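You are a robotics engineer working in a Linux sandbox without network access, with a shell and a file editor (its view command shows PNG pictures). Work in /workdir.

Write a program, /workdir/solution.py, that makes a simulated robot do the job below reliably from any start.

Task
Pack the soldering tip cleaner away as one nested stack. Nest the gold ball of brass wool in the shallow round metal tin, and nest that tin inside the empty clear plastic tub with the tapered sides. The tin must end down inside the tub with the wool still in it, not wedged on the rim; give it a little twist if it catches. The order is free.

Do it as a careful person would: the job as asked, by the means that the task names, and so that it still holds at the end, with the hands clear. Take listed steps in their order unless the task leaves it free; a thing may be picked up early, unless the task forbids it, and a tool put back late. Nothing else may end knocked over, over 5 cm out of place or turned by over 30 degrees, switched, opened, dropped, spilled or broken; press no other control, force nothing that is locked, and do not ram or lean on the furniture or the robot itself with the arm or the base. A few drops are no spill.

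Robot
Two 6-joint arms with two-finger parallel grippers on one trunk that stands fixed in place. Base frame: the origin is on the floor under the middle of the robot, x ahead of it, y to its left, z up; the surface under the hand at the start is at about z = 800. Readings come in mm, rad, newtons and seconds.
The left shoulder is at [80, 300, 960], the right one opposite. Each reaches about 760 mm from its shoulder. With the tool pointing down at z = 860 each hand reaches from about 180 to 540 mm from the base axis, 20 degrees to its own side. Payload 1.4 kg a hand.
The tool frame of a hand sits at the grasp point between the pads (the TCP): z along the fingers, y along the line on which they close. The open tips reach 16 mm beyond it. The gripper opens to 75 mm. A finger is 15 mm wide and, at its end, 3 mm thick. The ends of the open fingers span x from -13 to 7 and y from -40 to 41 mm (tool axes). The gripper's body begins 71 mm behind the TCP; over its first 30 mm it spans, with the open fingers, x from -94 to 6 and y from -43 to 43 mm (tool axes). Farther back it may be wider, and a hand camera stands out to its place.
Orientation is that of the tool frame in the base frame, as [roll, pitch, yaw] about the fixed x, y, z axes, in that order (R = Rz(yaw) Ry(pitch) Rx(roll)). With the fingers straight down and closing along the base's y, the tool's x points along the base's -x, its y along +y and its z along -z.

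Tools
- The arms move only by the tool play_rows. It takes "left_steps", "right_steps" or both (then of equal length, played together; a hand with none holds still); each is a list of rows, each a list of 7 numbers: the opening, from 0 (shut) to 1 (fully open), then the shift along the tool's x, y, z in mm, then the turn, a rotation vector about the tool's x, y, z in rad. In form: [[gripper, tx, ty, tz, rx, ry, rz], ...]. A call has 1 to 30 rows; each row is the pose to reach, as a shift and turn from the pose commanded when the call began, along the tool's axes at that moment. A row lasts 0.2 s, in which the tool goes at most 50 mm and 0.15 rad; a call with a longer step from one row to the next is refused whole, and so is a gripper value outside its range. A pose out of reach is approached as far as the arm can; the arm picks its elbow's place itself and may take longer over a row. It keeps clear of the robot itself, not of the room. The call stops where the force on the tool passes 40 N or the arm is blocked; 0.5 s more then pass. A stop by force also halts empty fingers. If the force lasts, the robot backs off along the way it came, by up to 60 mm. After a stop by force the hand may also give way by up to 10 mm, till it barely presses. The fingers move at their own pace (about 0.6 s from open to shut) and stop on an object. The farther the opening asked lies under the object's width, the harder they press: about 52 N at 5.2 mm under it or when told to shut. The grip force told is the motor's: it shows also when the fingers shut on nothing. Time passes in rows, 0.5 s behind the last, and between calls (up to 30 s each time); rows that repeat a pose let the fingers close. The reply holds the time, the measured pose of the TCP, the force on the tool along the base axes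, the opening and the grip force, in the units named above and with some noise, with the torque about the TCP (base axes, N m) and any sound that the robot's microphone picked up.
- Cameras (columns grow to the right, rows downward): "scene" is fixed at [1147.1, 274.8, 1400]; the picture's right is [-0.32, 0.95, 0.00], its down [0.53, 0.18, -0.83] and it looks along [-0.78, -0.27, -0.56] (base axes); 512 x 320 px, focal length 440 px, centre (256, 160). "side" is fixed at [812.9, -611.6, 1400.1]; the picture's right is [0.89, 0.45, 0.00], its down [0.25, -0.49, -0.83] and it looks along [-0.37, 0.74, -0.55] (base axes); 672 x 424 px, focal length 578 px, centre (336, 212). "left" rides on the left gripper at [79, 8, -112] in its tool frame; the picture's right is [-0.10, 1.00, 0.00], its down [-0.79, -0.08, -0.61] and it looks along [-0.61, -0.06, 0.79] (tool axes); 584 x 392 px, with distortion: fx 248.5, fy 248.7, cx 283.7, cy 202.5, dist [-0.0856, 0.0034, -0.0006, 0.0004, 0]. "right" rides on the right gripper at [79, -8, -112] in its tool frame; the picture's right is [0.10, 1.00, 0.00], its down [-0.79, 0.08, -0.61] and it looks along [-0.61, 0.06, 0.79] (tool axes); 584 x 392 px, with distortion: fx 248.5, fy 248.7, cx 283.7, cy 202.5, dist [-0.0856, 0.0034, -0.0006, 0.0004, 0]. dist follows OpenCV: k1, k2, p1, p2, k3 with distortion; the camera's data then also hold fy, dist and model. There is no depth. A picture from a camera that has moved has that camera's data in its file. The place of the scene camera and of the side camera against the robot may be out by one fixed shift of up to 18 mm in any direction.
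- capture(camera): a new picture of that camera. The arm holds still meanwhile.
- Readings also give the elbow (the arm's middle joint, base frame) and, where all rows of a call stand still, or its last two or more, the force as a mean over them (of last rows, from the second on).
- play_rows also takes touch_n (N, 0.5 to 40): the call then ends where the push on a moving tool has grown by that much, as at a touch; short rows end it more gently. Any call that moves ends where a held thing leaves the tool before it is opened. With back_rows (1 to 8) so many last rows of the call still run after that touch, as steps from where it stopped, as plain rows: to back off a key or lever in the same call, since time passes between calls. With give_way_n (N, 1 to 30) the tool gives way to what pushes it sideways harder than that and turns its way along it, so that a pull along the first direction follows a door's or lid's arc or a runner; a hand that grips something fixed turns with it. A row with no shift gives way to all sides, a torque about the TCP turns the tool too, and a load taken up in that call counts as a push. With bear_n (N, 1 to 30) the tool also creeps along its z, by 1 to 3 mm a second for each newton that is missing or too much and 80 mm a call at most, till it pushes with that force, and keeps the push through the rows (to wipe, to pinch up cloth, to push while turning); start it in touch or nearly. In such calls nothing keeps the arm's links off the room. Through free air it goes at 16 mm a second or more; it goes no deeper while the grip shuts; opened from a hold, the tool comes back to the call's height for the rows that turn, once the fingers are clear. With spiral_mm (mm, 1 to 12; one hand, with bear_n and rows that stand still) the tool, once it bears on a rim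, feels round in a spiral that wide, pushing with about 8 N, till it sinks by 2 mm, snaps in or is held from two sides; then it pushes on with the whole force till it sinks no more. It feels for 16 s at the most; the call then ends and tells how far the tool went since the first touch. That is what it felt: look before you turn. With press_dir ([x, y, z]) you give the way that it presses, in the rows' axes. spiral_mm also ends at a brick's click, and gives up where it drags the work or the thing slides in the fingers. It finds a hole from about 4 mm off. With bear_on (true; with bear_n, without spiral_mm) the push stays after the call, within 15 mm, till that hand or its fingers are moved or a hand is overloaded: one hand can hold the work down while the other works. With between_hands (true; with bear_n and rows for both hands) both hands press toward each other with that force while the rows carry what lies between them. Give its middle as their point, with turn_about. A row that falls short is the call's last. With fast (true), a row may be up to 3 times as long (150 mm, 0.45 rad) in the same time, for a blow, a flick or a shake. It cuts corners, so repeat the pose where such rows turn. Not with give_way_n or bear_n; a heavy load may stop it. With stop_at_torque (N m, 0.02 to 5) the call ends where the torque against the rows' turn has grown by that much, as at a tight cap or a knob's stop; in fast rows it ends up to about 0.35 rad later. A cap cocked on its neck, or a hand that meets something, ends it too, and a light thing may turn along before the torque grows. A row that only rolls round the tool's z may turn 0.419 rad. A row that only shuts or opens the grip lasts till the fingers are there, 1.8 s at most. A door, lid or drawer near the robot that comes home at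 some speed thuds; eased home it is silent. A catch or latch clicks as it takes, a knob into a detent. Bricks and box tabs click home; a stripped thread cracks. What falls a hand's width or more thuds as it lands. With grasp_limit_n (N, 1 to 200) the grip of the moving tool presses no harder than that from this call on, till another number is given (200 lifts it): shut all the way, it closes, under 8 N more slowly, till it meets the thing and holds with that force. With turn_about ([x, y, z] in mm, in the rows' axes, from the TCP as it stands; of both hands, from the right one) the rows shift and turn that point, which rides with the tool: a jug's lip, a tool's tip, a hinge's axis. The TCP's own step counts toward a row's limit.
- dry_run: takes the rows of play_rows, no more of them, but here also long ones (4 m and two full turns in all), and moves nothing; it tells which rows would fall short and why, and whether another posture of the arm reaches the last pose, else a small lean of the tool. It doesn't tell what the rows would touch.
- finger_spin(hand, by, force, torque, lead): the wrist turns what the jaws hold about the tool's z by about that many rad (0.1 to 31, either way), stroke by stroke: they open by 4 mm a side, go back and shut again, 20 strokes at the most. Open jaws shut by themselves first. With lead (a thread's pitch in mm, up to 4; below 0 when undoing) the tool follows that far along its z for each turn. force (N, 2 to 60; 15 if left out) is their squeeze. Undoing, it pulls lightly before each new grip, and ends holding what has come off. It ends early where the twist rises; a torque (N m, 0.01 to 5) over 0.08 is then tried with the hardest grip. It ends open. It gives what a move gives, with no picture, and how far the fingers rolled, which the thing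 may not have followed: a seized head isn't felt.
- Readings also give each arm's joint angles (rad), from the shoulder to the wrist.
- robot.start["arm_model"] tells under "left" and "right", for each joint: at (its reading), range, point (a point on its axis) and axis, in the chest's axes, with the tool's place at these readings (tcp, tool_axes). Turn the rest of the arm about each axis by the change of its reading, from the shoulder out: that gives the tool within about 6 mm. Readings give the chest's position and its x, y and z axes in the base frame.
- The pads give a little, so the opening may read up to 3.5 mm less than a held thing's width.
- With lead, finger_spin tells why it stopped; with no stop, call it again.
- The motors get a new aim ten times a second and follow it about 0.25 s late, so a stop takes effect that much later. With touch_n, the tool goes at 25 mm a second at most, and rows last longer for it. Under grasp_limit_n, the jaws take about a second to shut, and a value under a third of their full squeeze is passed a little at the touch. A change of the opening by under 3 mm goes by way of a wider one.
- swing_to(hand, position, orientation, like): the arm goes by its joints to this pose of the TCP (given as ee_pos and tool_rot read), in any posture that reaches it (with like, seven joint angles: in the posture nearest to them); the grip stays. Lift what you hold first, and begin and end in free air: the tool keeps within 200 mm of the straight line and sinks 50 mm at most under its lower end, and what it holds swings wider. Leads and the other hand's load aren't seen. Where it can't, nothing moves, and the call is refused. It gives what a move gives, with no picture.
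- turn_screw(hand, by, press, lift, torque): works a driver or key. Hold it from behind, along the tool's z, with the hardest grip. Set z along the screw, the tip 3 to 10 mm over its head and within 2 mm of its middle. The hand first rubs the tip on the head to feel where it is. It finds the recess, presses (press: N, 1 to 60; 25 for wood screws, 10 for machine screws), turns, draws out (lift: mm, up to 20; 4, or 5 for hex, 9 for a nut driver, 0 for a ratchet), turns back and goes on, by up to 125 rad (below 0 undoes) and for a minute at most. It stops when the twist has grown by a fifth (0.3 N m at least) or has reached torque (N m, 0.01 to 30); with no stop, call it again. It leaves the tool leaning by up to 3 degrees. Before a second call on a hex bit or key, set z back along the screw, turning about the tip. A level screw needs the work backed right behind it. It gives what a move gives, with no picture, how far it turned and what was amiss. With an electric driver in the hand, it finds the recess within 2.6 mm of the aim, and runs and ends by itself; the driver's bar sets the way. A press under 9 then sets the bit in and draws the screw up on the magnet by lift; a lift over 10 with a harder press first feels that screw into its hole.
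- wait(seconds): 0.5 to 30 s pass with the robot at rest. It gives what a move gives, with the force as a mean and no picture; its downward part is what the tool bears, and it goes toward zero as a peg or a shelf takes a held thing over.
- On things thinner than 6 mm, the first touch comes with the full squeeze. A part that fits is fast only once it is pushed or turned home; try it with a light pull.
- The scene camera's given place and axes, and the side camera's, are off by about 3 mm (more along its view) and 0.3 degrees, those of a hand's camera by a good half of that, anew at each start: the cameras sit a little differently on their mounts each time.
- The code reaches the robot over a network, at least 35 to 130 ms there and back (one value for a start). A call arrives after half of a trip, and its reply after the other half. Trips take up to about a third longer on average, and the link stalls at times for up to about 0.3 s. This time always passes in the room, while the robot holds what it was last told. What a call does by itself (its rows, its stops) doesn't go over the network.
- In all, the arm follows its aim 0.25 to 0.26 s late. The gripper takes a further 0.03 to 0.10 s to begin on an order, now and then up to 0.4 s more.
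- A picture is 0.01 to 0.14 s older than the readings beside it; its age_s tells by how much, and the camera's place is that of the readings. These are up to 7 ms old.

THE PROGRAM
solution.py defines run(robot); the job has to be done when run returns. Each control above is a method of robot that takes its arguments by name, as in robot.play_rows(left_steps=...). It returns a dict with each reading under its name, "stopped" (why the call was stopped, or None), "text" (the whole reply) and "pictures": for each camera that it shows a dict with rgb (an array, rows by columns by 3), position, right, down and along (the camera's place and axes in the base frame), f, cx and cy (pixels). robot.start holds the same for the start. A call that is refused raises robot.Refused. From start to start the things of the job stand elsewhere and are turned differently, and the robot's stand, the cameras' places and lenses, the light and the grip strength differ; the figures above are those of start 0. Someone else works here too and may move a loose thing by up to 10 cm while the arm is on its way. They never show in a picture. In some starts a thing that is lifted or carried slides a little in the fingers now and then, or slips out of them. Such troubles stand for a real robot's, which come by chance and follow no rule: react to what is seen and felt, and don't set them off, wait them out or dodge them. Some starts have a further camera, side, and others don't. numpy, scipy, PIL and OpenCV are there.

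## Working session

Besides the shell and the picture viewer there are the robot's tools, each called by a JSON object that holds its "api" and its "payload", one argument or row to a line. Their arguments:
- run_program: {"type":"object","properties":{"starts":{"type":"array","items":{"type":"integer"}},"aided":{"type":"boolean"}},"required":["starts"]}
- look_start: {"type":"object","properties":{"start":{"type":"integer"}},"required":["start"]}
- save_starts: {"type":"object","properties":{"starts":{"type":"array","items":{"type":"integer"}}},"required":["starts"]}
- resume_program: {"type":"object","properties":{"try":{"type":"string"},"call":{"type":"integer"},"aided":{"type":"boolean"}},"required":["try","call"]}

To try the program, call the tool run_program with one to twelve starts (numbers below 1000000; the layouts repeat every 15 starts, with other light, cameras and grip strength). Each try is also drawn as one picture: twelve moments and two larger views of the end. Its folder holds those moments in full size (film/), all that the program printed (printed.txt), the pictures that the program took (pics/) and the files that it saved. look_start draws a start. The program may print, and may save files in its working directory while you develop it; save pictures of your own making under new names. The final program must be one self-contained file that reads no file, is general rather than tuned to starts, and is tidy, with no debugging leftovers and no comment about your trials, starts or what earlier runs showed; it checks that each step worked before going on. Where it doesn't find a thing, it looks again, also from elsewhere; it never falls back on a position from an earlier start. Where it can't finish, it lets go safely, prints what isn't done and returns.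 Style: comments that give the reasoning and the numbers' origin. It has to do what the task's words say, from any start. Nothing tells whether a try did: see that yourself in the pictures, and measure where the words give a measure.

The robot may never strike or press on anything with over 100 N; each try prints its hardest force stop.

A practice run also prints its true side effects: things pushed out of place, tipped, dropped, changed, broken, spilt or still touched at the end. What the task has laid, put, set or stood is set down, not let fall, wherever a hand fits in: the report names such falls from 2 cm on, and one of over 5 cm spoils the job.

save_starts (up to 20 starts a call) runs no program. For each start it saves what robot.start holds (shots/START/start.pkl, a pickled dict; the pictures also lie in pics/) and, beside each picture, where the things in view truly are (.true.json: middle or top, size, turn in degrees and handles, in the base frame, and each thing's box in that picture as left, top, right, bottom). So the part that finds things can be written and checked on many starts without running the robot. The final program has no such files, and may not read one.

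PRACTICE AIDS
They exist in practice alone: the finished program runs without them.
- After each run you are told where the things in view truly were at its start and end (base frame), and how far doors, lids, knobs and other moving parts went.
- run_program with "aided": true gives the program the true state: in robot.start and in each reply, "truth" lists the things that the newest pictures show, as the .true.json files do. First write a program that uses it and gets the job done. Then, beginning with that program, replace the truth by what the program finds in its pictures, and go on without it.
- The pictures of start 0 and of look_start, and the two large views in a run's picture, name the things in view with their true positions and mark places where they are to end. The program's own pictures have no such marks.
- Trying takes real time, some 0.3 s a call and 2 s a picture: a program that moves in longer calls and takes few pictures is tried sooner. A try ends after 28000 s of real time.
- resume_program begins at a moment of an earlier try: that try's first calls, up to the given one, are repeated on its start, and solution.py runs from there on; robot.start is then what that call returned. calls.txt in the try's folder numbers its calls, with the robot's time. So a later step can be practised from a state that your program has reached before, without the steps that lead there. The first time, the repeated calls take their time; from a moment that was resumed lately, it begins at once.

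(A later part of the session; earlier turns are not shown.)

```bash
cd /workdir && cp -r src src_old5 && wc -l src/*.py && cat src/00_head.py && cat src/50_job.py
```

```text
     63 src/00_head.py
     79 src/10_view.py
     92 src/20_track.py
    188 src/30_fit.py
     92 src/35_find.py
    115 src/37_stray.py
    202 src/40_arm.py
     76 src/45_load.py
    581 src/50_job.py
     73 src/dev.py
     38 src/dev_rec.py
     18 src/dev_resume.py
     52 src/exp1.py
     18 src/exp2.py
     56 src/exp3.py
     68 src/exp4.py
     22 src/exp5.py
     24 src/exp6.py
     37 src/exp7.py
     16 src/exp8.py
     10 src/exp9.py
     35 src/exp_drop.py
   1955 total
"""Packs the tip cleaner away: the brass wool into the tin, then that tin into the clear tub.

The things stand near the end of the arms' reach and the wool has only 3 mm of room in the tin,
while a hand lies up to 6 degrees from where it is read. So all is done by the hands' cameras:

1. An arm takes four pictures of the table, works out from them how its hand truly sits, and
   finds the things by their colour and their round outlines.
2. It takes a thing across its diameter, the hand leaning outward for reach. It looks again at
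   each stage of the way, as anything may have been moved or may have slid in the fingers.
3. It centres the load over the vessel, lowers it as far as the fingers fit in, and lets go.

A step that has not worked raises Trouble. The hand is then emptied safely, the table is surveyed
anew, and the work goes on from the state that is seen.

Lengths are in mm and angles in rad. A thing's "foot" is the middle of its underside.
"""
import cv2
import numpy as np
from scipy.optimize import least_squares
from scipy.spatial.transform import Rotation

UP = np.array([0.0, 0.0, 1.0])
FLAT = np.array([1.0, 1.0, 0.0])
TABLE = 800.0
GROUND = TABLE + 3  # Where the table seems to be: a hand hangs 3 mm under its reading.


class Trouble(Exception):
    """A step has not worked; the job takes stock and goes on from there."""


# ---------------------------------------------------------------------------------------- geometry

def turn(vector):
    """Rotation matrix of a rotation vector."""
    return cv2.Rodrigues(np.asarray(vector, float))[0]


def turn_vector(matrix):
    return Rotation.from_matrix(matrix).as_rotvec()


def unit(v):
    return v / np.linalg.norm(v, axis=-1, keepdims=True)


def apart(a, b):
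    """Distance as seen from above."""
    return np.linalg.norm((a - b) * FLAT, axis=-1)


def heading(azimuth):
    return np.array([np.cos(azimuth), np.sin(azimuth), 0.0])


def tool_axes(azimuth, tilt):
    """Tool leaning by `tilt` from straight down toward `azimuth`, fingers closing level."""
    return turn(UP * azimuth) @ turn([0.0, -tilt, 0.0]) @ np.diag([-1.0, 1.0, -1.0])


def grid(*spans):
    """All combinations of the given values, one to a row."""
    return np.stack(np.meshgrid(*spans, indexing="ij"), -1).reshape(-1, len(spans))


# ----------------------------------------------------------------------------------------- the job

TIP = np.array([6.0, 0.0, 16.0])  # Between the lowest corners of the leaning fingers, in tool axes.
# The fingertips go halfway down a thing: the pads then span its widest part, and the tin hangs
# far enough below them to be let go low in the tub.
GRIP_HEIGHT = 13.0
SQUEEZE = 25.0  # N, half the full grip: ample for a few tens of grams, and gentle on a thin tin.
# More upright, the camera no longer sees under the load; flatter, its housing meets the table.
STEEPEST, FLATTEST = np.radians(30), np.radians(58)
# Only this near to the shoulder do the joints let the hand lean inward as well, and by so much.
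BENCH, OUTWARD, INWARD = 320.0, np.radians(52), np.radians(24)
# Survey poses: radius and inward azimuth about the shoulder, height over the table, inward yaw, lean.
# They lie up to 130 mm apart, along all three axes, which is what calibrating the mount needs.
SURVEY = [(367, 0.19, 190, 0.3, 0.62), (444, 0.39, 190, 0.45, 0.65),
          (471, 0.30, 140, 0.45, 0.8), (444, 0.135, 150, 0.5, 0.82)]
# Views of a fallen thing, as distance before it, height, skew and lean: some 25 degrees apart from there.
CLOSE_UPS = [(110, 200, 0.0, 0.5), (90, 140, 0.45, 0.6), (100, 100, 0.0, 0.7), (90, 140, -0.45, 0.6)]
# The part of the table that is searched, as middle and half sizes: from where the survey's sight
# begins to the end of the reach.
FIELD = np.array([610.0, 0.0, GROUND]), (190, 330)
NESTED = 20.0  # Things whose feet are nearer than this stand one in the other.
ATTEMPTS = 16


def hand_points(opening):
    """The outer faces of the fingers and the lower edges of the camera's housing, in tool axes."""
    return np.array([(6, y * (opening / 2 + 3.5 + 0.2 * s), 16 - s) for s in (0, 15, 30, 45, 60) for y in (-1, 1)]
                    + [(x, y, z) for x, z in ((92, -105), (100, -130)) for y in (-35, 0, 35)])


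def across(yaw):
    """The line on which the fingers close."""
    return heading(yaw + np.pi / 2)


def state(scores):
    """The things that stand apart on the table, by their scores."""
    if scores[STACK] > 0.11:  # Wool at that height within a tub's outline; nothing else scores 0.08.
        return (STACK,)
    if scores[FULL] > 0.35 * (scores[WOOL] + scores[TIN]):  # A full tin scores 0.7 of either part.
        return FULL, TUB
    return WOOL, TIN, TUB


class Job:
    """The two arms, of which one works at a time, and where the things were last seen."""

    def __init__(self, robot):
        self.robot, self.first_scene = robot, View(robot.start["pictures"]["scene"])
        self.arms = [Arm(robot, side) for side in ("right", "left")]
        self.arm = self.load = self.last_held = None
        self.places, self.views = {}, []
        self.setbacks = 0

    # Moving about

    def use(self, arm):
        """Makes this the working arm; the other one goes back to its own side first."""
        if self.arm is not arm:
            self.park()
        self.arm = arm
        if not arm.mount.known:
            self.survey()

    def rise(self):
        """Up till the fingertips and the camera are well over the tub's 47 mm."""
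        self.arm.lift(TABLE + 90)

    def park(self):
        """Draws the hand up and back, then takes it to where it began, from above."""
        if self.arm:
            self.rise()
            arm, self.arm = self.arm, None
            back = np.clip(apart(arm.tcp, arm.base) - BENCH, 0, 70) * heading(arm.azimuth(arm.tcp))
            arm.move(arm.tcp * FLAT + UP * (TABLE + 150) - back, arm.axes)
            arm.move(arm.rest + UP * 60, tool_axes(0.0, 0.3), pace=35.0)
            arm.move(*arm.mount.true_pose(arm.rest, arm.mount.first_axes))

    # Looking

    def look(self):
        return self.load.look() if self.load else self.arm.look()

    def look_from(self, point, height, yaw, tilt):
        self.rise()
        self.arm.move(point * FLAT + UP * (TABLE + height), tool_axes(yaw, tilt), pace=35.0)
        return self.look()

    def look_at(self, place, before=80.0, height=140.0, skew=0.0, tilt=0.7):
        """A view of a place from before and above it.

        The hand stays within 560 mm of the shoulder; close to that, where the arm cannot fold up any
        further, it looks more steeply.
        """
        yaw, distance = self.arm.azimuth(place) + skew, apart(place, self.arm.base)
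        scale = np.interp(distance, (280, 450), (0.6, 1.0))
        return self.look_from(place - heading(yaw) * max(before * scale, distance - 560), height, yaw, tilt * scale)

    def survey(self):
        """Views of the whole field, each time from a little elsewhere; they also calibrate the hand."""
        arm = self.arm
        inward = -np.sign(arm.base[1])
        swing = (0.0, 0.15, -0.15)[self.setbacks % 3]
        self.views = [self.look_from(arm.base + heading(inward * (azimuth + swing)) * radius, height,
                                     inward * (yaw + swing), tilt) for radius, azimuth, height, yaw, tilt in SURVEY]
        arm.mount.calibrate(self.views)

    def take_stock(self):
        """Finds the things and how far they are packed; gives the shapes that are seen beyond doubt.

        The second arm looks too where the first leaves a doubt. From this far off a thing scores a
        little less, and each is looked at more closely before it is touched.
        """
        scores, feet = {}, {}
        for arm in sorted(self.arms, key=lambda arm: arm is not self.arm):
            known = arm.mount.known
            self.use(arm)
            if known:
                self.survey()
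            for shape in (WOOL, TIN, TUB, FULL, STACK):
                score, foot = search(self.views, shape, *FIELD)
                if score >= scores.get(shape, 0.0):
                    scores[shape], feet[shape] = score, foot
            self.places = {shape: feet[shape] for shape in state(scores)}
            sure = {shape for shape in self.places if scores[shape] > 0.9 * shape.enough}
            if len(sure) == len(self.places):
                break
        return sure

    def locate(self, shape):
        """Looks at a thing from close by, if need be also from either side."""
        for skew in (0.0, 0.35, -0.35):
            view = self.look_at(self.places[shape], skew=skew)
            foot = shape.spot(view, self.places[shape], 18.0)
            if foot is not None:
                self.places[shape] = foot
                return view
        raise Trouble(f"the {shape.name} is out of sight")

    def follow(self, shape):
        """Brings a thing's place up to date; gives its shift, endless if the hand had to step back for it."""
        foot = shape.spot(self.look(), self.places[shape], 11.0)
        if foot is None:
            self.locate(shape)
            return np.inf
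        shift = apart(foot, self.places[shape])
        self.places[shape] = foot
        return shift

    # Planning

    @staticmethod
    def least_tilt(arm, tip, yaw):
        """The most upright lean with which this arm's fingertips reach a point.

        Near straight the elbow makes the hand wander by a centimetre, so it stays bent by 1.1 rad;
        only as the lean runs out may it stretch to 0.7.
        """
        def reaches(tilt):
            axes = tool_axes(yaw, tilt)
            q, reached = arm.inverse(*arm.mount.read_pose(tip - axes @ TIP, axes), arm.home)
            return reached and q[arm.ELBOW] > np.interp(np.degrees(tilt), (42, 50, 58), (1.1, 0.9, 0.7))

        low, high = STEEPEST, FLATTEST + 0.25
        for _ in range(7):
            middle = (low + high) / 2
            low, high = (low, middle) if reaches(middle) else (middle, high)
        return high

    def hold(self, shape, yaw):
        """How high over a thing's foot the fingertips go, and how far open they come down.

        Room is scarce in the tub, which they enter by 12 mm at most, and beside a thing on its side.
        """
        height, width = max(GRIP_HEIGHT, shape.span(UP) / 2 - 7), shape.span(across(yaw))
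        if self.in_tub(shape):
            return max(height, GROUND + TUB.height - 12 - self.places[shape][2]), width + 10
        return height, OPEN if width > 45 else width + 18

    def stance(self, arm, foot, rise, hold, axis=UP):
        """Cost, yaw and lean for a `hold` (a function of the yaw) over a foot, and up to `rise` above that.

        The hand comes straight from the shoulder unless it then has under 5 mm of room beside another
        thing of the job; a millimetre of that costs as much as 2 degrees of lean. A thing whose `axis`
        is not upright is met squarely, if possible with its top toward the hand. Far round from
        where it surveys, an arm's calibration holds less well. After repeated setbacks the hand
        tries coming from one side.
        """
        others = [(shape, place) for shape, place in self.places.items() if apart(place, foot) > NESTED]
        favourite = (0.0, 0.0, 0.4, -0.4)[self.setbacks % 4]
        astray = 3 * max(0.0, abs(arm.azimuth(foot)) - 0.85)
        options = []
        for skew in sorted((0.0, 0.2, -0.2, 0.4, -0.4, 0.7, -0.7, 1.0, -1.0), key=lambda s: abs(s - favourite)):
            yaw = arm.azimuth(foot) + skew
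            height, opening = hold(yaw)
            tilt = self.least_tilt(arm, foot + UP * (height + rise), yaw)
            hand = foot + UP * height + (hand_points(opening) - TIP) @ tool_axes(yaw, tilt).T
            room = min([5.0] + [apart(point, place) - shape.radius for shape, place in others for point in hand
                                if point[2] < place[2] + shape.height + 4])
            askew = abs(np.sin(2 * np.arccos(axis @ across(yaw)))) / 2 + 0.15 * axis @ heading(yaw)
            options.append((tilt + (5 - room) * 0.03 + (tilt > FLATTEST) + askew + astray, yaw, tilt))
            if room == 5 and tilt < FLATTEST and abs(axis[2]) > 0.97:
                break
        return min(options)

    def approach(self, arm, shape):
        """The stance for picking a thing up."""
        return self.stance(arm, self.places[shape], 25, lambda yaw: self.hold(shape, yaw), shape.axis)

    def plan(self, arm, shape, goal, rim):
        """Cost, the yaws at both ends and the one lean that keeps the load level; None out of reach."""
        low = max(GRIP_HEIGHT, rim - 15)
        start = self.approach(arm, shape)
        end = self.stance(arm, goal, GRIP_HEIGHT + rim + 22 - low, lambda yaw: (low, OPEN))
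        tilt = max(start[2], end[2])
        return (max(start[0], end[0]), start[1], end[1], tilt) if tilt < FLATTEST else None

    def free_spot(self, near):
        """A bare place on the table, a hand's width from the other things, that both arms reach with ease."""
        feet = grid(np.arange(445.0, 650, 12), np.arange(-120.0, 121, 12), [GROUND])
        fits = np.all([apart(feet, arm.base) < 635 for arm in self.arms]
                      + [apart(feet, place) > shape.radius + 60 for shape, place in self.places.items()], 0)
        if not fits.any():
            raise Trouble("there is no room to set anything down")
        feet = feet[fits]
        return feet[np.argmax(bareness(self.views, feet) - apart(feet, near) / 1500)]

    def in_tub(self, shape):
        """Whether this is the tub or stands in it."""
        return shape.radius == TUB.radius or TUB in self.places and apart(self.places[shape], self.places[TUB]) < NESTED

    # Handling

    def pick(self, shape, yaw, tilt):
        """Comes down on a thing in stages, with a look at each, and takes it about its middle.

        From one look to the next a thing seems to shift by 10 mm at most, and by less once the hand
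        only sinks. The open fingers have 7 mm to spare on either side of the tin, so they stay above
        it till it is still. They aim a millimetre high, as the last step tends to end low.
        """
        arm = self.arm
        height, opening = self.hold(shape, yaw)
        axes, top = tool_axes(yaw, tilt), max(shape.span(UP) - height, 0)
        tips = UP * height + heading(yaw) * (9 - 8 * abs(shape.axis[2]))  # On its side, the pads must lie about its middle.
< truncated lines 334-352 >
...             break
            above = above and shift > 5
        arm.grip(0, SQUEEZE)
        if not shape.widths[0] < arm.width < shape.widths[1]:
            raise Trouble(f"the fingers closed to {arm.width:.0f} mm, not on the {shape.name}")
        self.load = Load(arm, shape, self.places[shape], self.places.pop(shape))

    def carry(self, goal, yaw):
        """Up, then level to above the goal, over the tin's height or, if that is near, the tub's.

        The 22 mm of clearance are twice what the hand may sag on the way.
        """
        arm, load = self.arm, self.load
        path = np.linspace(load.foot, goal, 20)
        top = max([TIN.height] + [shape.height for shape, at in self.places.items() if apart(path, at).min() < 100])
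        foot = goal + UP * (top + 22)
        arm.lift(arm.tcp[2] + foot[2] - load.foot[2])
        load.check()
        axes = turn(UP * (yaw - load.yaw)) @ load.tool
        if not arm.move(foot - axes @ load.offset, axes, pace=12.0):
            raise Trouble(f"the {arm.side} arm cannot carry the {load.shape.name} that far")

    def aim(self, vessel, yaw, ahead):
        """Brings the load to 7 mm over the vessel's rim, where a last look must find the vessel unmoved.

        It goes up and comes anew if it is far off, touches, or would have to go sideways at the rim.
        """
        load, centred, clear = self.load, False, True
        self.carry(self.places[vessel], yaw)
        for _ in range(8):
            shift = self.follow(vessel)
            goal = self.places[vessel] + heading(yaw) * ahead + UP * (vessel.height + 7)
            if not clear or apart(load.foot, goal) > (4 if load.foot[2] < goal[2] - 6 else 15):
                centred, clear = False, True
                self.carry(self.places[vessel], yaw)
            elif centred and shift < 2.5:
                load.sink(goal, within=1.2)
                return
            else:
                centred = clear = load.sink(goal, within=2.0)
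        raise Trouble(f"the {load.shape.name} does not come to rest over the {vessel.name}")

    def lower_into(self, vessel, yaw):
        """Lowers the load as far as the fingers can go with it; 6 mm past the rim it is surely in.

        A camera judges distance worst, so further goes are aimed nearer and farther. In the tub the
        load goes 3 mm beyond the middle, to leave room for the fingers that lean over the near rim.
        """
        arm, load = self.arm, self.load
        for ahead in np.array([0.0, -3.5, 3.5]) + 3.0 * (vessel is TUB):
            self.aim(vessel, yaw, ahead)
            floor, tips = self.places[vessel] + heading(yaw) * ahead, (arm.tcp + arm.axes @ TIP - load.foot)[2]
            if vessel is TUB:
                # The fingers widen backward: at this depth, less with more lean, they near the tub's rim.
                depth = 30.5 - 0.38 * np.degrees(np.arccos(-arm.axes[2, 2]))
                height, twists = max(5.0, vessel.height - depth - tips), (0.0, 0.12, -0.12)
            else:
                # There is no room for the fingers beside the wool, so they stop 4 mm over the tin's rim.
                height, twists = np.clip(vessel.height + 4 - tips, 12.0, 18.0), (0.0,)
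            for twist in twists:
                if twist:
                    load.twist(twist)
                if load.sink(floor + UP * height, within=3.0) or load.foot[2] < floor[2] + vessel.height - 6:
                    return
        raise Trouble(f"the {load.shape.name} does not go into the {vessel.name}")

    def release(self, vessel):
        """Lets go inside a vessel, and leaves it only when the fingers are felt to be free.

        In the tub they have room to open by 2 mm a side. They are free if they open fully, or if they
        can then close past the load's width; else they hold it again and try a little higher.
        """
        arm, width = self.arm, self.arm.width
        for _ in range(6):
            arm.grip(max(width + 4.5, 60.0) if self.in_tub(vessel) else OPEN)
            if arm.width > OPEN - 3:
                break
            arm.grip(width - 3.5, 2 * SQUEEZE)
            if arm.width < width - 2.5:
                break
            arm.lift(arm.tcp[2] + 5)
        else:
            raise Trouble(f"the fingers are jammed in the {vessel.name}")
        self.load = None
        self.rise()
        arm.grip(OPEN)

    def set_down(self, foot, yaw):
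        """Lowers the load till it stands on the table, and lets go."""
        if apart(self.load.foot, foot) > 8:
            self.carry(foot, yaw)
        self.load.sink(foot - UP * 3, within=5.0)
        self.places[self.load.shape], self.last_held, self.load = foot, foot, None
        self.arm.grip(OPEN)
        self.rise()

    def fetch(self, shape, vessel, place=None):
        """Picks a thing up with the arm that best reaches both it and the vessel, or else the place.

        Gives the yaw for the far end, or None if neither arm can do it.
        """
        def plan(arm):
            return self.plan(arm, shape, *((self.places[vessel], vessel.height) if vessel else (place, 0.0)))

        for arm in sorted(filter(plan, self.arms), key=plan):
            self.use(arm)
            for thing in filter(None, (vessel, shape)):
                self.locate(thing)
            if plan(arm):
                _, yaw, far_yaw, tilt = plan(arm)
                self.pick(shape, yaw, tilt)
                return far_yaw
        return None

    def transfer(self, shape, vessel):
        """Puts a thing into a vessel, by way of the middle of the table if no arm reaches both."""
        yaw = self.fetch(shape, vessel)
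        if yaw is None:
            halfway = self.free_spot(self.places[shape])
            yaw = self.fetch(shape, None, halfway)
            if yaw is not None:
                self.set_down(halfway, yaw)
                yaw = self.fetch(shape, vessel)
        if yaw is None:
            raise Trouble(f"the {shape.name} or the {vessel.name} is out of reach")
        self.load.measure(self.arm.look(), self.load.foot, 10.0, 2.0)
        self.lower_into(vessel, yaw)
        self.release(vessel)

    # Checking and putting right

    def check_seat(self, vessel):
        """Makes sure that the wool is down in the tin. If it is stuck aslant, it is taken out again."""
        view = self.locate(vessel)
        if not wool_seated(view, vessel, self.places[vessel]):
            self.unwedge(vessel)
            raise Trouble("the wool was not down in the tin")

    def unwedge(self, vessel):
        """Takes the wool by what stands out of the tin, and sets it on the table."""
        clear = self.free_spot(self.places[vessel])
        self.use(min(self.arms, key=lambda arm: apart(self.places[vessel], arm.base) - 30 * (arm is self.arm)))
        self.locate(vessel)
        arm, foot, height = self.arm, self.places[vessel], vessel.patch[1] + 2
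        _, yaw, tilt = self.stance(arm, foot, 42, lambda yaw: (height, OPEN))
        axes, tips = tool_axes(yaw, tilt), foot + UP * height + heading(yaw) * 4
        arm.grip(66.0 if self.in_tub(vessel) else OPEN)
        arm.move(tips + UP * 50 - axes @ TIP, axes, pace=15.0)
        arm.sink(tips - arm.axes @ TIP)
        arm.grip(2 * WOOL.radius - 5, SQUEEZE)  # No farther, so as not to pinch the tin's rim instead.
        if abs(arm.width - 2 * WOOL.radius) > 3.5:
            raise Trouble("the fingers do not get hold of the wedged wool")
        # Aslant, its lowest edge lies 24 mm under the fingertips.
        self.load = Load(arm, WOOL, foot + UP * (height - 24), clear)
        self.set_down(clear, yaw + arm.azimuth(clear) - arm.azimuth(foot))

    def examine(self, thing, place, spots):
        """Whether four close views show a fallen thing at one of the spots near a place; notes how it lies."""
        views = [self.look_at(place, *pose) for pose in CLOSE_UPS]
        self.arm.mount.calibrate(views, slack=0.001)
        score, middle, axis = thing.find(views, spots[apart(spots, place) < 130])
        if score > thing.enough:
            thing.axis = axis
            self.places[thing] = middle - UP * thing.span(UP) / 2
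        return score > thing.enough

    def seek(self, thing, spots):
        """Whether a fallen thing is found: at the survey's best match, where a load was last held, or at the next."""
        for place in (None, self.last_held, None):
            place = thing.find(self.views, spots)[1] if place is None else place
            if place is None:
                break
            self.use(min(self.arms, key=lambda arm: apart(place, arm.base)))
            if self.examine(thing, place, spots):
                return True
            spots = spots[apart(spots, place) > 80]
        return False

    def find_fallen(self, shapes):
        """The first of these things that is found lying otherwise than the survey expects, or None.

        It can only be where the scene has changed, which rules out most of the clutter.
        """
        self.park()
        scene = View(self.robot.capture(camera="scene")["pictures"]["scene"])
        spots = changed_spots(self.first_scene, scene, self.last_held)
        for thing in map(Fallen, shapes):
            if self.seek(thing, spots):
                if thing.axis[2] < 0.98 or np.any(np.abs(self.places[thing] - FIELD[0]) > (*FIELD[1], 9)):
                    return thing
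                del self.places[thing]
        return None

    def turn_over(self, thing):
        """Turns a thing till it is nearly upright, on a bare place close to the shoulder.

        One grasp turns it by 76 degrees at most: it is taken with the hand leaning outward, and set
        down with the hand leaning inward. That needs a hold across its diameter with its top toward
        the hand, or down; held otherwise, it is only swung round toward that.
        """
        self.use(min(self.arms, key=lambda arm: self.approach(arm, thing)))
        arm = self.arm
        feet = np.array([arm.base + heading(-np.sign(arm.base[1]) * azimuth) * BENCH + UP * GROUND
                         for azimuth in np.linspace(0.6, 0.25, 9)])
        bench = feet[np.argmax(bareness([self.look_at(feet[4], 70, 200, 0.0, 0.3)], feet))]
        steps = np.arange(-100, 101, 5.0)
        for _ in range(6):
            self.locate(thing)
            _, yaw, tilt = self.approach(arm, thing)
            if tilt > FLATTEST:
                raise Trouble(f"the {thing.name} is out of reach")
            if apart(self.places[thing], bench) < 80 and apart(self.places[thing], arm.base) > BENCH - 30:
                tilt = OUTWARD
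            self.pick(thing, yaw, tilt)
            toward, aside, up = -thing.axis @ heading(yaw), thing.axis @ across(yaw), thing.axis[2]
            swing = np.clip(np.arctan2(aside, toward), -0.9, 0.9) * (up > -0.7)
            self.carry(bench, arm.azimuth(bench) + swing)
            wrong = np.arctan2(toward, up) % (2 * np.pi)
            if abs(aside) < 0.5 and wrong - tilt - INWARD < np.radians(109):  # Else it topples back.
                self.load.pitch(min(wrong, tilt + INWARD))
            self.set_down(self.load.foot * FLAT + UP * GROUND, yaw)
            if not self.examine(thing, bench, bench + grid(steps, steps, [13, 21, 30])):
                raise Trouble(f"the {thing.name} is out of sight")
            if thing.axis[2] > 0.8:
                return
        raise Trouble(f"the {thing.name} does not stay upright")

    def put_right(self, thing):
        """Sets a fallen thing down on a free place; leaning by under 55 degrees, it settles upright there."""
        if thing.axis[2] < 0.6:
            self.turn_over(thing)
        place = self.free_spot(self.places[thing])
        yaw = self.fetch(thing, None, place)
        if yaw is None:
            raise Trouble(f"the {thing.name} is out of reach")
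        self.set_down(place, yaw)

    def mend(self, sure):
        """Puts a fallen thing right, if there is one; the table must then be surveyed anew.

        It is sought when the wool or the tin is in doubt, and also at every fourth setback, as a thing
        that lies only a little aslant can pass the survey.
        """
        places = self.places
        if set(places) - sure - {TUB, STACK} or (self.setbacks % 4 == 0 and STACK not in sure):
            self.places = {shape: places[shape] for shape in places if shape in sure | {TUB}}
            thing = self.find_fallen((WOOL, TIN) if TIN in sure else (TIN, WOOL))
            if thing:
                self.put_right(thing)
                raise Trouble(f"the {thing.name} had to be put right")
            self.places = places

    def recover(self):
        """Leaves the hand empty and clear of the table; a load goes back where it came from."""
        load = self.load
        if load and load.held():
            taken = any(apart(load.origin, place) < shape.radius + 45 for shape, place in self.places.items())
            self.set_down(self.free_spot(load.origin) if taken else load.origin, load.yaw)
        self.let_go()

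    def let_go(self):
        """Lowers what the hand still holds till that stands on something, and lets go.

        The fingers open fully only once they are up, as they may be inside the tub.
        """
        if self.load and self.load.held():
            self.load.sink(self.load.foot * FLAT + UP * TABLE, within=10.0)
        if self.load:
            self.last_held, self.load = self.load.foot, None
        if self.arm:
            self.arm.grip(self.arm.width + 6)
            self.rise()
            self.arm.grip(OPEN)

    def work(self):
        """Does whatever is still to do; raises Trouble unless the stack is then seen to be complete.

        The wool goes first: in the open the fingers have more room at the tin than inside the tub.
        """
        sure = self.take_stock()
        if self.setbacks:
            self.mend(sure)
        if WOOL in self.places:
            self.transfer(WOOL, TIN)
            self.places[FULL] = self.places.pop(TIN)
        if FULL in self.places:
            if not self.in_tub(FULL):
                self.check_seat(FULL)
                self.transfer(FULL, TUB)
            self.places = {STACK: self.places[TUB]}
        self.check_seat(STACK)


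def attempt(robot, *steps):
    """Runs the steps in turn; gives the trouble that ended them, or None."""
    try:
        for step in steps:
            step()
    except (Trouble, robot.Refused) as trouble:
        return trouble
    return None


def run(robot):
    job = Job(robot)
    for setbacks in range(ATTEMPTS):
        job.setbacks = setbacks
        trouble = attempt(robot, job.work)
        if trouble is None:
            break
        if attempt(robot, job.recover):
            attempt(robot, job.let_go)
    attempt(robot, job.let_go, job.park)
    if trouble:
        print(f"Not done: the wool, tin and tub are not one stack, as {trouble}.")
    else:
        print("The wool is in the tin, and the tin is in the tub.")
```

```bash
cd /workdir && sed -n 236,275p src/50_job.py; cat src/10_view.py src/20_track.py src/30_fit.py
```

```text
    def pick(self, shape, yaw, tilt):
        """Comes down on a thing in stages, with a look at each, and takes it about its middle.

        From one look to the next a thing seems to shift by 10 mm at most, and by less once the hand
        only sinks. The open fingers have 7 mm to spare on either side of the tin, so they stay above
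        it till it is still. They aim a millimetre high, as the last step tends to end low.
        """
        arm = self.arm
        height, opening = self.hold(shape, yaw)
        axes, top = tool_axes(yaw, tilt), max(shape.span(UP) - height, 0)
        tips = UP * height + heading(yaw) * (9 - 8 * abs(shape.axis[2]))  # On its side, the pads must lie about its middle.
        arm.grip(opening)
        for back, up in ((15, top + 52), (2, top + 22)):
            if not arm.move(self.places[shape] + tips + UP * up - heading(yaw) * back - axes @ TIP, axes, pace=15.0):
                raise Trouble(f"the {shape.name} is out of reach")
            if self.follow(shape) > 15:
                raise Trouble(f"the {shape.name} has been moved")
        above = True
        for _ in range(6):
            goal = self.places[shape] + tips + UP * (top + 6 if above else 1) - arm.axes @ TIP
            if arm.tcp[2] < goal[2] - 3:
                arm.lift(goal[2] + 8)
            if not arm.sink(goal, within=2.0):
                raise Trouble(f"the hand met something on its way down to the {shape.name}")
            shift = self.follow(shape)
            if shift > (15 if above else 7):
                raise Trouble(f"the {shape.name} has been moved")
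            miss = self.places[shape] + tips - arm.tcp - arm.axes @ TIP
            if abs(miss[2]) < 3.5 and apart(miss, 0) < 5:
                break
            above = above and shift > 5
        arm.grip(0, SQUEEZE)
        if not shape.widths[0] < arm.width < shape.widths[1]:
            raise Trouble(f"the fingers closed to {arm.width:.0f} mm, not on the {shape.name}")
        self.load = Load(arm, shape, self.places[shape], self.places.pop(shape))

    def carry(self, goal, yaw):
        """Up, then level to above the goal, over the tin's height or, if that is near, the tub's.

        The 22 mm of clearance are twice what the hand may sag on the way.


# ----------------------------------------------------------------------------------------- cameras

class View:
    """A picture with its camera's lens and pose. `free` is 0 where the hand or its load hides the scene."""

    # A finger from its end backward, as (z, least x, thickness) in tool axes; its back is at x = 7.
    FINGER = [(16, -4, 3), (0, -20, 5.5), (-12, -32, 7.5), (-25, -45, 12.5), (-50, -70, 24)]

    def __init__(self, picture, tcp=np.zeros(3), tool=np.eye(3)):
        """For a hand's camera, `tcp` and `tool` are the read pose by which the picture's own was reckoned."""
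        self.rgb = np.ascontiguousarray(picture["rgb"], np.uint8)
        self.focal = np.array([picture["f"], picture.get("fy") or picture["f"]], float)
        self.centre = np.array([picture["cx"], picture["cy"]], float)
        dist = picture.get("dist")
        self.dist = np.zeros(5) if dist is None else np.array(dist, float)
        self.place = np.array(picture["position"], float)
        axes = np.array([picture["right"], picture["down"], picture["along"]], float).T
        self.axes = Rotation.from_matrix(axes).as_matrix()
        self.read = tcp, tool
        self.seat = tool.T @ (self.place - tcp), tool.T @ self.axes
        self.free = np.ones(self.rgb.shape[:2], np.float32)
        self.cache = {}

    def carry(self, tcp, tool):
        """Puts the camera where it is with the hand at this pose."""
        self.place, self.axes = tcp + tool @ self.seat[0], tool @ self.seat[1]

    def project(self, points):
        """Pixels of base-frame points."""
        return self.pixels(np.float32(points - self.place) @ np.float32(self.axes))

    def pixels(self, points):
        """Pixels of points in the camera's axes."""
        depth = np.maximum(points[..., 2], 1e-6)
        # Clipped just outside the picture: farther out the lens polynomial would fold back into it.
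        x, y = np.clip(points[..., 0] / depth, -1.6, 1.6), np.clip(points[..., 1] / depth, -1.2, 1.2)
        k1, k2, p1, p2, k3, fx, fy, cx, cy = np.float32([*self.dist, *self.focal, *self.centre])
        r2 = x * x + y * y
        gain = 1 + r2 * (k1 + r2 * (k2 + r2 * k3)) + 2 * (p1 * y + p2 * x)
        return np.stack([(x * gain + p2 * r2) * fx + cx, (y * gain + p1 * r2) * fy + cy], -1)

    def rays(self, pixels):
        """Unit rays, in the camera's axes, through these pixels."""
        lens = np.array([[self.focal[0], 0, self.centre[0]], [0, self.focal[1], self.centre[1]], [0, 0, 1]])
        flat = cv2.undistortPointsIter(np.asarray(pixels, float).reshape(-1, 1, 2), lens, self.dist,
                                       None, None, (cv2.TERM_CRITERIA_COUNT, 20, 0)).reshape(-1, 2)
        return unit(np.c_[flat, np.ones(len(flat))])

    def logarithm(self, blur):
        """The colours' logarithms, in which a difference does not depend on the light."""
        if ("log", blur) not in self.cache:
            self.cache["log", blur] = cv2.GaussianBlur(np.log(self.rgb.astype(np.float32) + 10), (0, 0), blur)
        return self.cache["log", blur]

    def patch(self, pixel, wide, high):
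        """The picture's log brightness within so many columns and rows of a pixel."""
        return cv2.getRectSubPix(self.logarithm(0.7).mean(2), (2 * wide + 1, 2 * high + 1), pixel.tolist())

    def hide(self, corners):
        """Marks what lies behind a convex body, with 2 pixels to spare."""
        hull = cv2.convexHull(np.round(self.project(corners)).astype(np.int32))
        cv2.fillConvexPoly(self.free, hull, 0)
        cv2.polylines(self.free, [hull], True, 0, 4)

    def hide_hand(self, tcp, tool, width):
        """Hides both fingers, piece by piece, and the gripper's body, which begins 71 mm behind the TCP."""
        for sign in (-1, 1):
            for ends in zip(self.FINGER, self.FINGER[1:]):
                self.hide([tcp + tool @ [x, sign * (width / 2 + out), z]
                           for z, front, thick in ends for x in (7, front) for out in (0, thick)])
        self.hide(tcp + grid([7, -90], [-70, 70], [-68, -80]) @ tool.T)

    def hide_thing(self, shape, foot, axis):
        side = unit(np.cross(axis, [1.0, 0.0, 0.0]))
        angle = np.linspace(0, 2 * np.pi, 32)[:, None]
        ring = foot + (shape.radius + 1) * (np.cos(angle) * side + np.sin(angle) * np.cross(axis, side))
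        self.hide(np.r_[ring, ring + axis * shape.height])


class Mount:
    """How a hand truly sits against its readings, found from its camera's pictures.

    The read axes are out by up to 6 degrees, nearly the same turn in the tool's frame in every
    posture. That turn acts about the wrist, and the read place is right in the starting pose.
    """

    WRIST = np.array([-43.0, 0.0, -200.0])  # In tool axes, midway between the wrist's two bending joints.

    def __init__(self, first_axes):
        self.first_axes = first_axes
        self.error = np.zeros(3)
        self.known = False

    def offset(self, read_axes, error):
        """True TCP less read TCP."""
        return (read_axes - self.first_axes) @ (self.WRIST - turn(error) @ self.WRIST)

    def true_pose(self, tcp, axes, error=None):
        error = self.error if error is None else error
        return tcp + self.offset(axes, error), axes @ turn(error)

    def read_pose(self, tcp, axes):
        read_axes = axes @ turn(self.error).T
        return tcp - self.offset(read_axes, self.error), read_axes

    @staticmethod
    def features(view):
        """Rays and descriptors of the scene's corners. The gamma brings out the dark table's grain."""
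        grey = cv2.cvtColor(view.rgb, cv2.COLOR_RGB2GRAY)
        grey = (255 * (grey / 255.0) ** 0.7).astype(np.uint8)
        mask = cv2.erode(view.free.astype(np.uint8), np.ones((15, 15)))
        points, words = cv2.SIFT_create(nfeatures=1500, contrastThreshold=0.01).detectAndCompute(grey, mask)
        if len(points) < 10:
            return np.zeros((0, 3)), None
        return view.rays([p.pt for p in points]), words

    @staticmethod
    def match(a, b):
        """Pairs of rays that pass Lowe's ratio test and fit one motion within a pixel (0.004 rad), or None."""
        (rays_a, words_a), (rays_b, words_b) = a, b
        if words_a is None or words_b is None:
            return None
        found = cv2.BFMatcher().knnMatch(words_a, words_b, k=2)
        good = [m for m, n in found if m.distance < 0.75 * n.distance]
        if len(good) < 15:
            return None
        ra, rb = rays_a[[m.queryIdx for m in good]], rays_b[[m.trainIdx for m in good]]
        _, fits = cv2.findEssentialMat(ra[:, :2] / ra[:, 2:], rb[:, :2] / rb[:, 2:], np.eye(3),
                                       cv2.RANSAC, 0.999, 0.004)
        if fits is None or np.count_nonzero(fits) < 12:
            return None
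        return ra[fits.ravel() > 0], rb[fits.ravel() > 0]

    def calibrate(self, views, slack=0.1):
        """Fits the error so that the rays to shared features meet, and poses the views by it.

        The error may change by about `slack`. Each view keeps a small one of its own (1 mm, half a
        degree) for the joints' play.
        """
        frames = [self.features(view) for view in views]
        pairs = [(i, j, self.match(frames[i], frames[j])) for j in range(len(views)) for i in range(j)]
        pairs = [(i, j, *rays) for i, j, rays in pairs if rays]
        if sum(len(pair[2]) for pair in pairs) < 80:  # Three matches for each of the 27 unknowns.
            if self.known:
                return
            raise Trouble("the hand's pictures share too little to calibrate it")

        def residuals(x, soft):
            owns = x[3:].reshape(-1, 6)
            for view, own in zip(views, owns):
                tcp, axes = self.true_pose(*view.read, x[:3])
                view.carry(tcp + own[:3], turn(own[3:]) @ axes)
            out = []
            for i, j, rays_a, rays_b in pairs:
                base = unit(views[j].place - views[i].place)
                a, b = rays_a @ views[i].axes.T, rays_b @ views[j].axes.T
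                na, nb = np.cross(base, a), np.cross(base, b)
                out.append(np.sum(na * b, 1) / np.sqrt(np.sum(na * na + nb * nb, 1) + 1e-9))
            # A true match misses by a third of a pixel (0.0012 rad); the logarithm mutes false ones.
            r = np.concatenate(out) / (0.0012 * soft)
            r = np.sign(r) * np.sqrt(2 * np.log1p(r * r / 2))
            return np.r_[r, (owns / [1.0, 1.0, 1.0, 0.008, 0.008, 0.008]).ravel(), (x[:3] - self.error) / slack]

        x = np.r_[self.error, np.zeros(6 * len(views))]
        scale = np.r_[[0.01] * 3, [1.0, 1.0, 1.0, 0.01, 0.01, 0.01] * len(views)]
        for soft in (20.0, 6.0, 2.0, 1.0):  # Lenient at first, while true matches still miss widely.
            x = least_squares(residuals, x, args=(soft,), x_scale=scale, max_nfev=12).x
        residuals(x, 1.0)
        self.error, self.known = x[:3], True


# ---------------------------------------------------------------------------------------- the things

class Shape:
    """A round thing as the colour and the edges that it shows.

    It shows `tint` on a level disc of (radius, height) `patch`. `enough` is the score from which a
    match is believed: about two thirds of what the thing scores in plain sight.

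    An edge is (part, radius, height, bulge, contrast). `part` is the "rim", its "front" two thirds,
    the "base" or the two side "walls" (radius and height then run from foot to top).
    The outline of a rounded edge lies `bulge` outside its middle line from wherever it is seen.
    `contrast` is the change of (brightness, warmth) on going outward, or None where the
    background decides it.
    """

    def __init__(self, name, radius, height, tint, patch, enough, edges):
        self.name, self.radius, self.height = name, radius, height
        self.tint, self.patch, self.enough, self.edges = tint, patch, enough, edges
        self.axis = UP
        self.widths = 2 * radius - 4, 2 * radius + 2  # As the fingers read it; the pads give by a millimetre.

    def span(self, line):
        """Its extent along a direction."""
        return 2 * half_span(self, self.axis @ line)

    def spot(self, view, guess, reach):
        """Its foot within `reach` of the guess, or else within the 100 mm that it may have been moved."""
        for wide in (False, True):
            start = search([view], self, guess, (120, 120))[1] if wide else guess
            foot, _, worth = fit(view, self, start, reach=reach)
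            if worth * likeness(view, self, foot[None], 1.0)[0] > self.enough and abs(foot[2] - guess[2]) < reach:
                return foot
        return None


BRASS, GOLD, GREY = range(3)
LIGHTER, BLUER, WARMER = np.array([1.0, 0.0]), np.array([0.85, -0.55]), np.array([-0.25, 1.0])

# The measures are the things' own: wool 50 x 26, tin 60 x 25 with a rolled rim, tub 70 to 86 x 47.
# Bare metal and clear plastic are both paler and bluer at their rims than the wooden table.
TIN = Shape("tin", 30.0, 25.0, GREY, (22, 26), 0.22, [
    ("rim", 30.3, 25.1, 0.7, WARMER), ("rim", 29.8, 25.0, -1.3, LIGHTER),
    ("base", 28.3, 0.3, 0.7, None), ("walls", (29.2, 29.9), (3.7, 22.0), 0.0, None)])
TUB = Shape("tub", 43.0, 47.0, GREY, (32, 26), 0.17, [
    ("rim", 43.8, 44.2, 1.4, -BLUER), ("rim", 43.8, 44.2, -1.4, BLUER),
    ("base", 34.8, 0.0, 1.0, -BLUER), ("walls", (35.5, 41.1), (1.5, 35.0), 0.0, -BLUER)])
WOOL = Shape("wool", 25.0, 26.0, BRASS, (19, 26), 0.19, [
    ("base", 22.0, 1.4, 1.4, BLUER), ("walls", (23.6, 24.85), (2.5, 14.5), 0.0, BLUER)])
# In the tin the wool hides the far rim; in the tub only its curls show plainly.
FULL = Shape("tin with the wool", 30.0, 30.0, BRASS, (22, 26), 0.16,
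             [("front", *edge[1:]) for edge in TIN.edges[:2]] + TIN.edges[2:])
STACK = Shape("packed tub", 43.0, 47.0, BRASS, (15, 33), 0.15, TUB.edges)


def half_span(shape, cosine):
    """Half a thing's extent along a line that makes this cosine with its axis."""
    return shape.radius * np.sqrt(np.maximum(0, 1 - cosine ** 2)) + shape.height / 2 * np.abs(cosine)


def outline(view, shape, feet, axes, dense):
    """The edges in the picture, cut into pieces of about 10 mm with `dense` points each.

    Gives pixels and outward normals (poses, pieces, dense, 2), each piece's share of the whole
    length (poses, pieces), and the edge to which each piece belongs.
    """
    axes, to_camera = np.broadcast_to(axes, feet.shape), view.place - feet
    rise = np.sum(to_camera * axes, 1, keepdims=True)
    near = unit(to_camera - axes * rise)
    gap = np.sum(to_camera * near, 1, keepdims=True)
    basis = np.float32(np.stack([near, np.cross(axes, near), axes, -to_camera], 1) @ view.axes)
    curves, lengths, index = [], [], []
    for number, (part, radius, height, bulge, _) in enumerate(shape.edges):
        if part == "walls":  # The two lines at which the sight grazes a cone, one run up and one down.
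            slope = (radius[1] - radius[0]) / (height[1] - height[0])
            limb = np.arccos(np.clip((radius[0] + slope * (rise - height[0])) / gap, -0.99, 0.99))
            pieces = 2 * round((height[1] - height[0]) / 7)
            share = np.arange(pieces)[:, None] * dense + np.arange(dense + 1)
            share = 1 - np.abs(share / (pieces * dense / 2) - 1)
            angle = limb[..., None] * np.repeat([1, -1], pieces // 2)[:, None]
            radius, height = np.interp(share, (0, 1), radius), np.interp(share, (0, 1), height)
            length = np.ones_like(gap)
        else:  # Of an end that faces away only the near arc shows, and nothing of its inside.
            whole, pieces = {"rim": (np.pi, 16), "front": (2.0, 12), "base": (np.pi, 8)}[part]
            facing = (height - rise if part == "base" else rise - height) > 0.15 * gap
            span = np.where(facing, whole, np.arccos(np.minimum(0.9, radius / gap)) - 0.1)
            share = (np.arange(pieces)[:, None] + np.linspace(0, 1, dense + 1)) * 2 / pieces - 1
            angle = (span * np.sign(rise - height))[..., None] * share
            length = span / pieces * 5.5 * (facing | (bulge > 0))
        curve = np.ones((len(feet), pieces, dense + 1, 4), np.float32)
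        angle = np.float32(angle)
        curve[..., 0], curve[..., 1], curve[..., 2] = radius * np.cos(angle), radius * np.sin(angle), height
        curves.append(curve.reshape(len(feet), -1, 4))
        lengths.append(np.repeat(length, pieces, 1))
        index += [number] * pieces
    points = (np.concatenate(curves, 1) @ basis).reshape(len(feet), -1, dense + 1, 3)
    posts = view.pixels(points)
    way = np.diff(posts, axis=2)
    normals = way[..., ::-1] * np.float32([-1, 1]) / (np.hypot(way[..., :1], way[..., 1:]) + 1e-9)
    bulges = np.float32([edge[3] * view.focal[0] for edge in shape.edges])[index, None, None]
    bulges = bulges / np.maximum(points[:, :, 1:, 2:], 1)
    lengths = np.concatenate(lengths, 1)
    return posts[:, :, 1:] - way / 2 + normals * bulges, normals, lengths / lengths.sum(1)[:, None], np.array(index)


def sample(image, pixels):
    """The image's channels at these pixels; 0 outside it."""
    flat = pixels.astype(np.float32).reshape(pixels.shape[0], -1, 2)
    return cv2.remap(image, flat, None, cv2.INTER_LINEAR).reshape(pixels.shape[:-1] + (-1,))


def in_lots(function, *arrays):
    """A function of many poses, worked out 3000 at a time to keep the arrays small."""
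    return np.concatenate([function(*(array[first:first + 3000] for array in arrays))
                           for first in range(0, len(arrays[0]), 3000)] or [[]])


def slopes(view, blur):
    """The picture's gradients in (brightness, warmth, greenness), relative to the local light."""
    if blur not in view.cache:
        mix = np.array([[1 / 3, 1 / 3, 1 / 3], [0.8, 0.0, -0.8], [-0.6, 1.2, -0.6]], np.float32)
        image = cv2.GaussianBlur(view.rgb.astype(np.float32) @ mix.T, (0, 0), blur)
        light = cv2.GaussianBlur(image[..., 0], (0, 0), 12)[..., None] + 10
        view.cache[blur] = [cv2.Sobel(image, -1, *d, ksize=1) * (0.5 + blur / 2) / light for d in ((1, 0), (0, 1))]
    return view.cache[blur]


def evidence(view, shape, feet, axes, blur, dense):
    """For each pose and piece of outline: how well it is borne out, its share, whether in sight, its normal.

    A change across a piece counts for it; a change along it, as in curls or clutter, counts against.
    The root lets many faint pieces, as of the clear tub, outweigh one glint.
    """
    pixels, normals, shares, index = outline(view, shape, feet, axes, dense)
    by_x, by_y = (sample(image, pixels) for image in slopes(view, blur))
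    step = np.mean(by_x * normals[..., :1] + by_y * normals[..., 1:], 2)
    size = np.linalg.norm(step, axis=-1)
    for number, edge in enumerate(shape.edges):
        if edge[4] is not None:
            size[:, index == number] = np.maximum(0, step[:, index == number, :2] @ edge[4])
    speckle = np.mean(np.abs(by_x[..., 0] * normals[..., 1] - by_y[..., 0] * normals[..., 0]), 2)
    worth = np.sqrt(size / (1 + (speckle / 0.08) ** 2) + 0.01) - 0.1
    return worth, shares, sample(view.free, pixels)[..., 0].min(2) > 0.9, normals[:, :, dense // 2]


def fit(view, shape, foot, axis=UP, reach=12.0, depth=None):
    """Best pose within `reach` of a guess (`depth` along the sight): foot, axis and mean evidence.

    The five unknowns, three shifts and two leans, are scaled so that one step of each moves the
    outline by a pixel. The known size of the thing gives its distance.
    """
    sight = unit(foot + axis * shape.height / 2 - view.place)
    side = unit(np.cross(sight, axis))
    ahead = np.cross(axis, side)
    pixel = np.linalg.norm(foot - view.place) / view.focal[0]
    deep = pixel * np.linalg.norm(foot - view.place) / shape.radius
    shifts = np.array([side * pixel, np.cross(side, sight) * pixel, sight * deep])
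    depth = depth or reach
    slack = np.array([pixel / reach, pixel / reach, deep / depth])
    leans = np.array([side, ahead]) * pixel / shape.radius

    def poses(x):
        axes = unit(axis + x[:, 3:] @ leans)
        return foot + x[:, :3] @ shifts + (axis - axes) * shape.height / 2, axes

    def best(x, blur, dense, wide=False):
        worth, shares, seen, _ = evidence(view, shape, *poses(x), blur, dense)
        if wide:  # A hidden piece counts as a middling one, so that hiding is neither sought nor shunned.
            worth = np.sum(np.where(seen, worth, 0.15) * shares, 1)
        else:
            shares = (shares * seen)[len(x) // 2]
            worth = worth @ shares / max(shares.sum(), 1 / 3)
        # A light pull toward the guess settles near ties; a calibrated hand leaves 0.03 rad of lean.
        cost = np.sum((x[:, 3:] @ leans / 0.03) ** 2, 1) + np.sum((x[:, :3] * slack) ** 2, 1) / 2
        k = np.argmax(worth - 0.004 * cost)
        return x[k], worth[k]

    def steps(limit, step):
        return np.arange(-np.ceil(limit / step), np.ceil(limit / step) + 0.5) * step

    across = steps(reach / pixel, 1.5)
    x, _ = best(grid(across, across, steps(depth / deep, 1.2), [0], [0]), 1.2, 3, True)
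    x, worth = best(x + grid(*[steps(1.5, 0.5)] * 3, [0], [0]), 0.7, 5)
    for step in (0.8, 0.5, 0.3, 0.3, 0.15, 0.08, 0.04):
        x, worth = best(x + grid(*[[-step, 0, step]] * 5), 0.7, 6)
    feet, axes = poses(x[None])
    return feet[0], axes[0], worth
```

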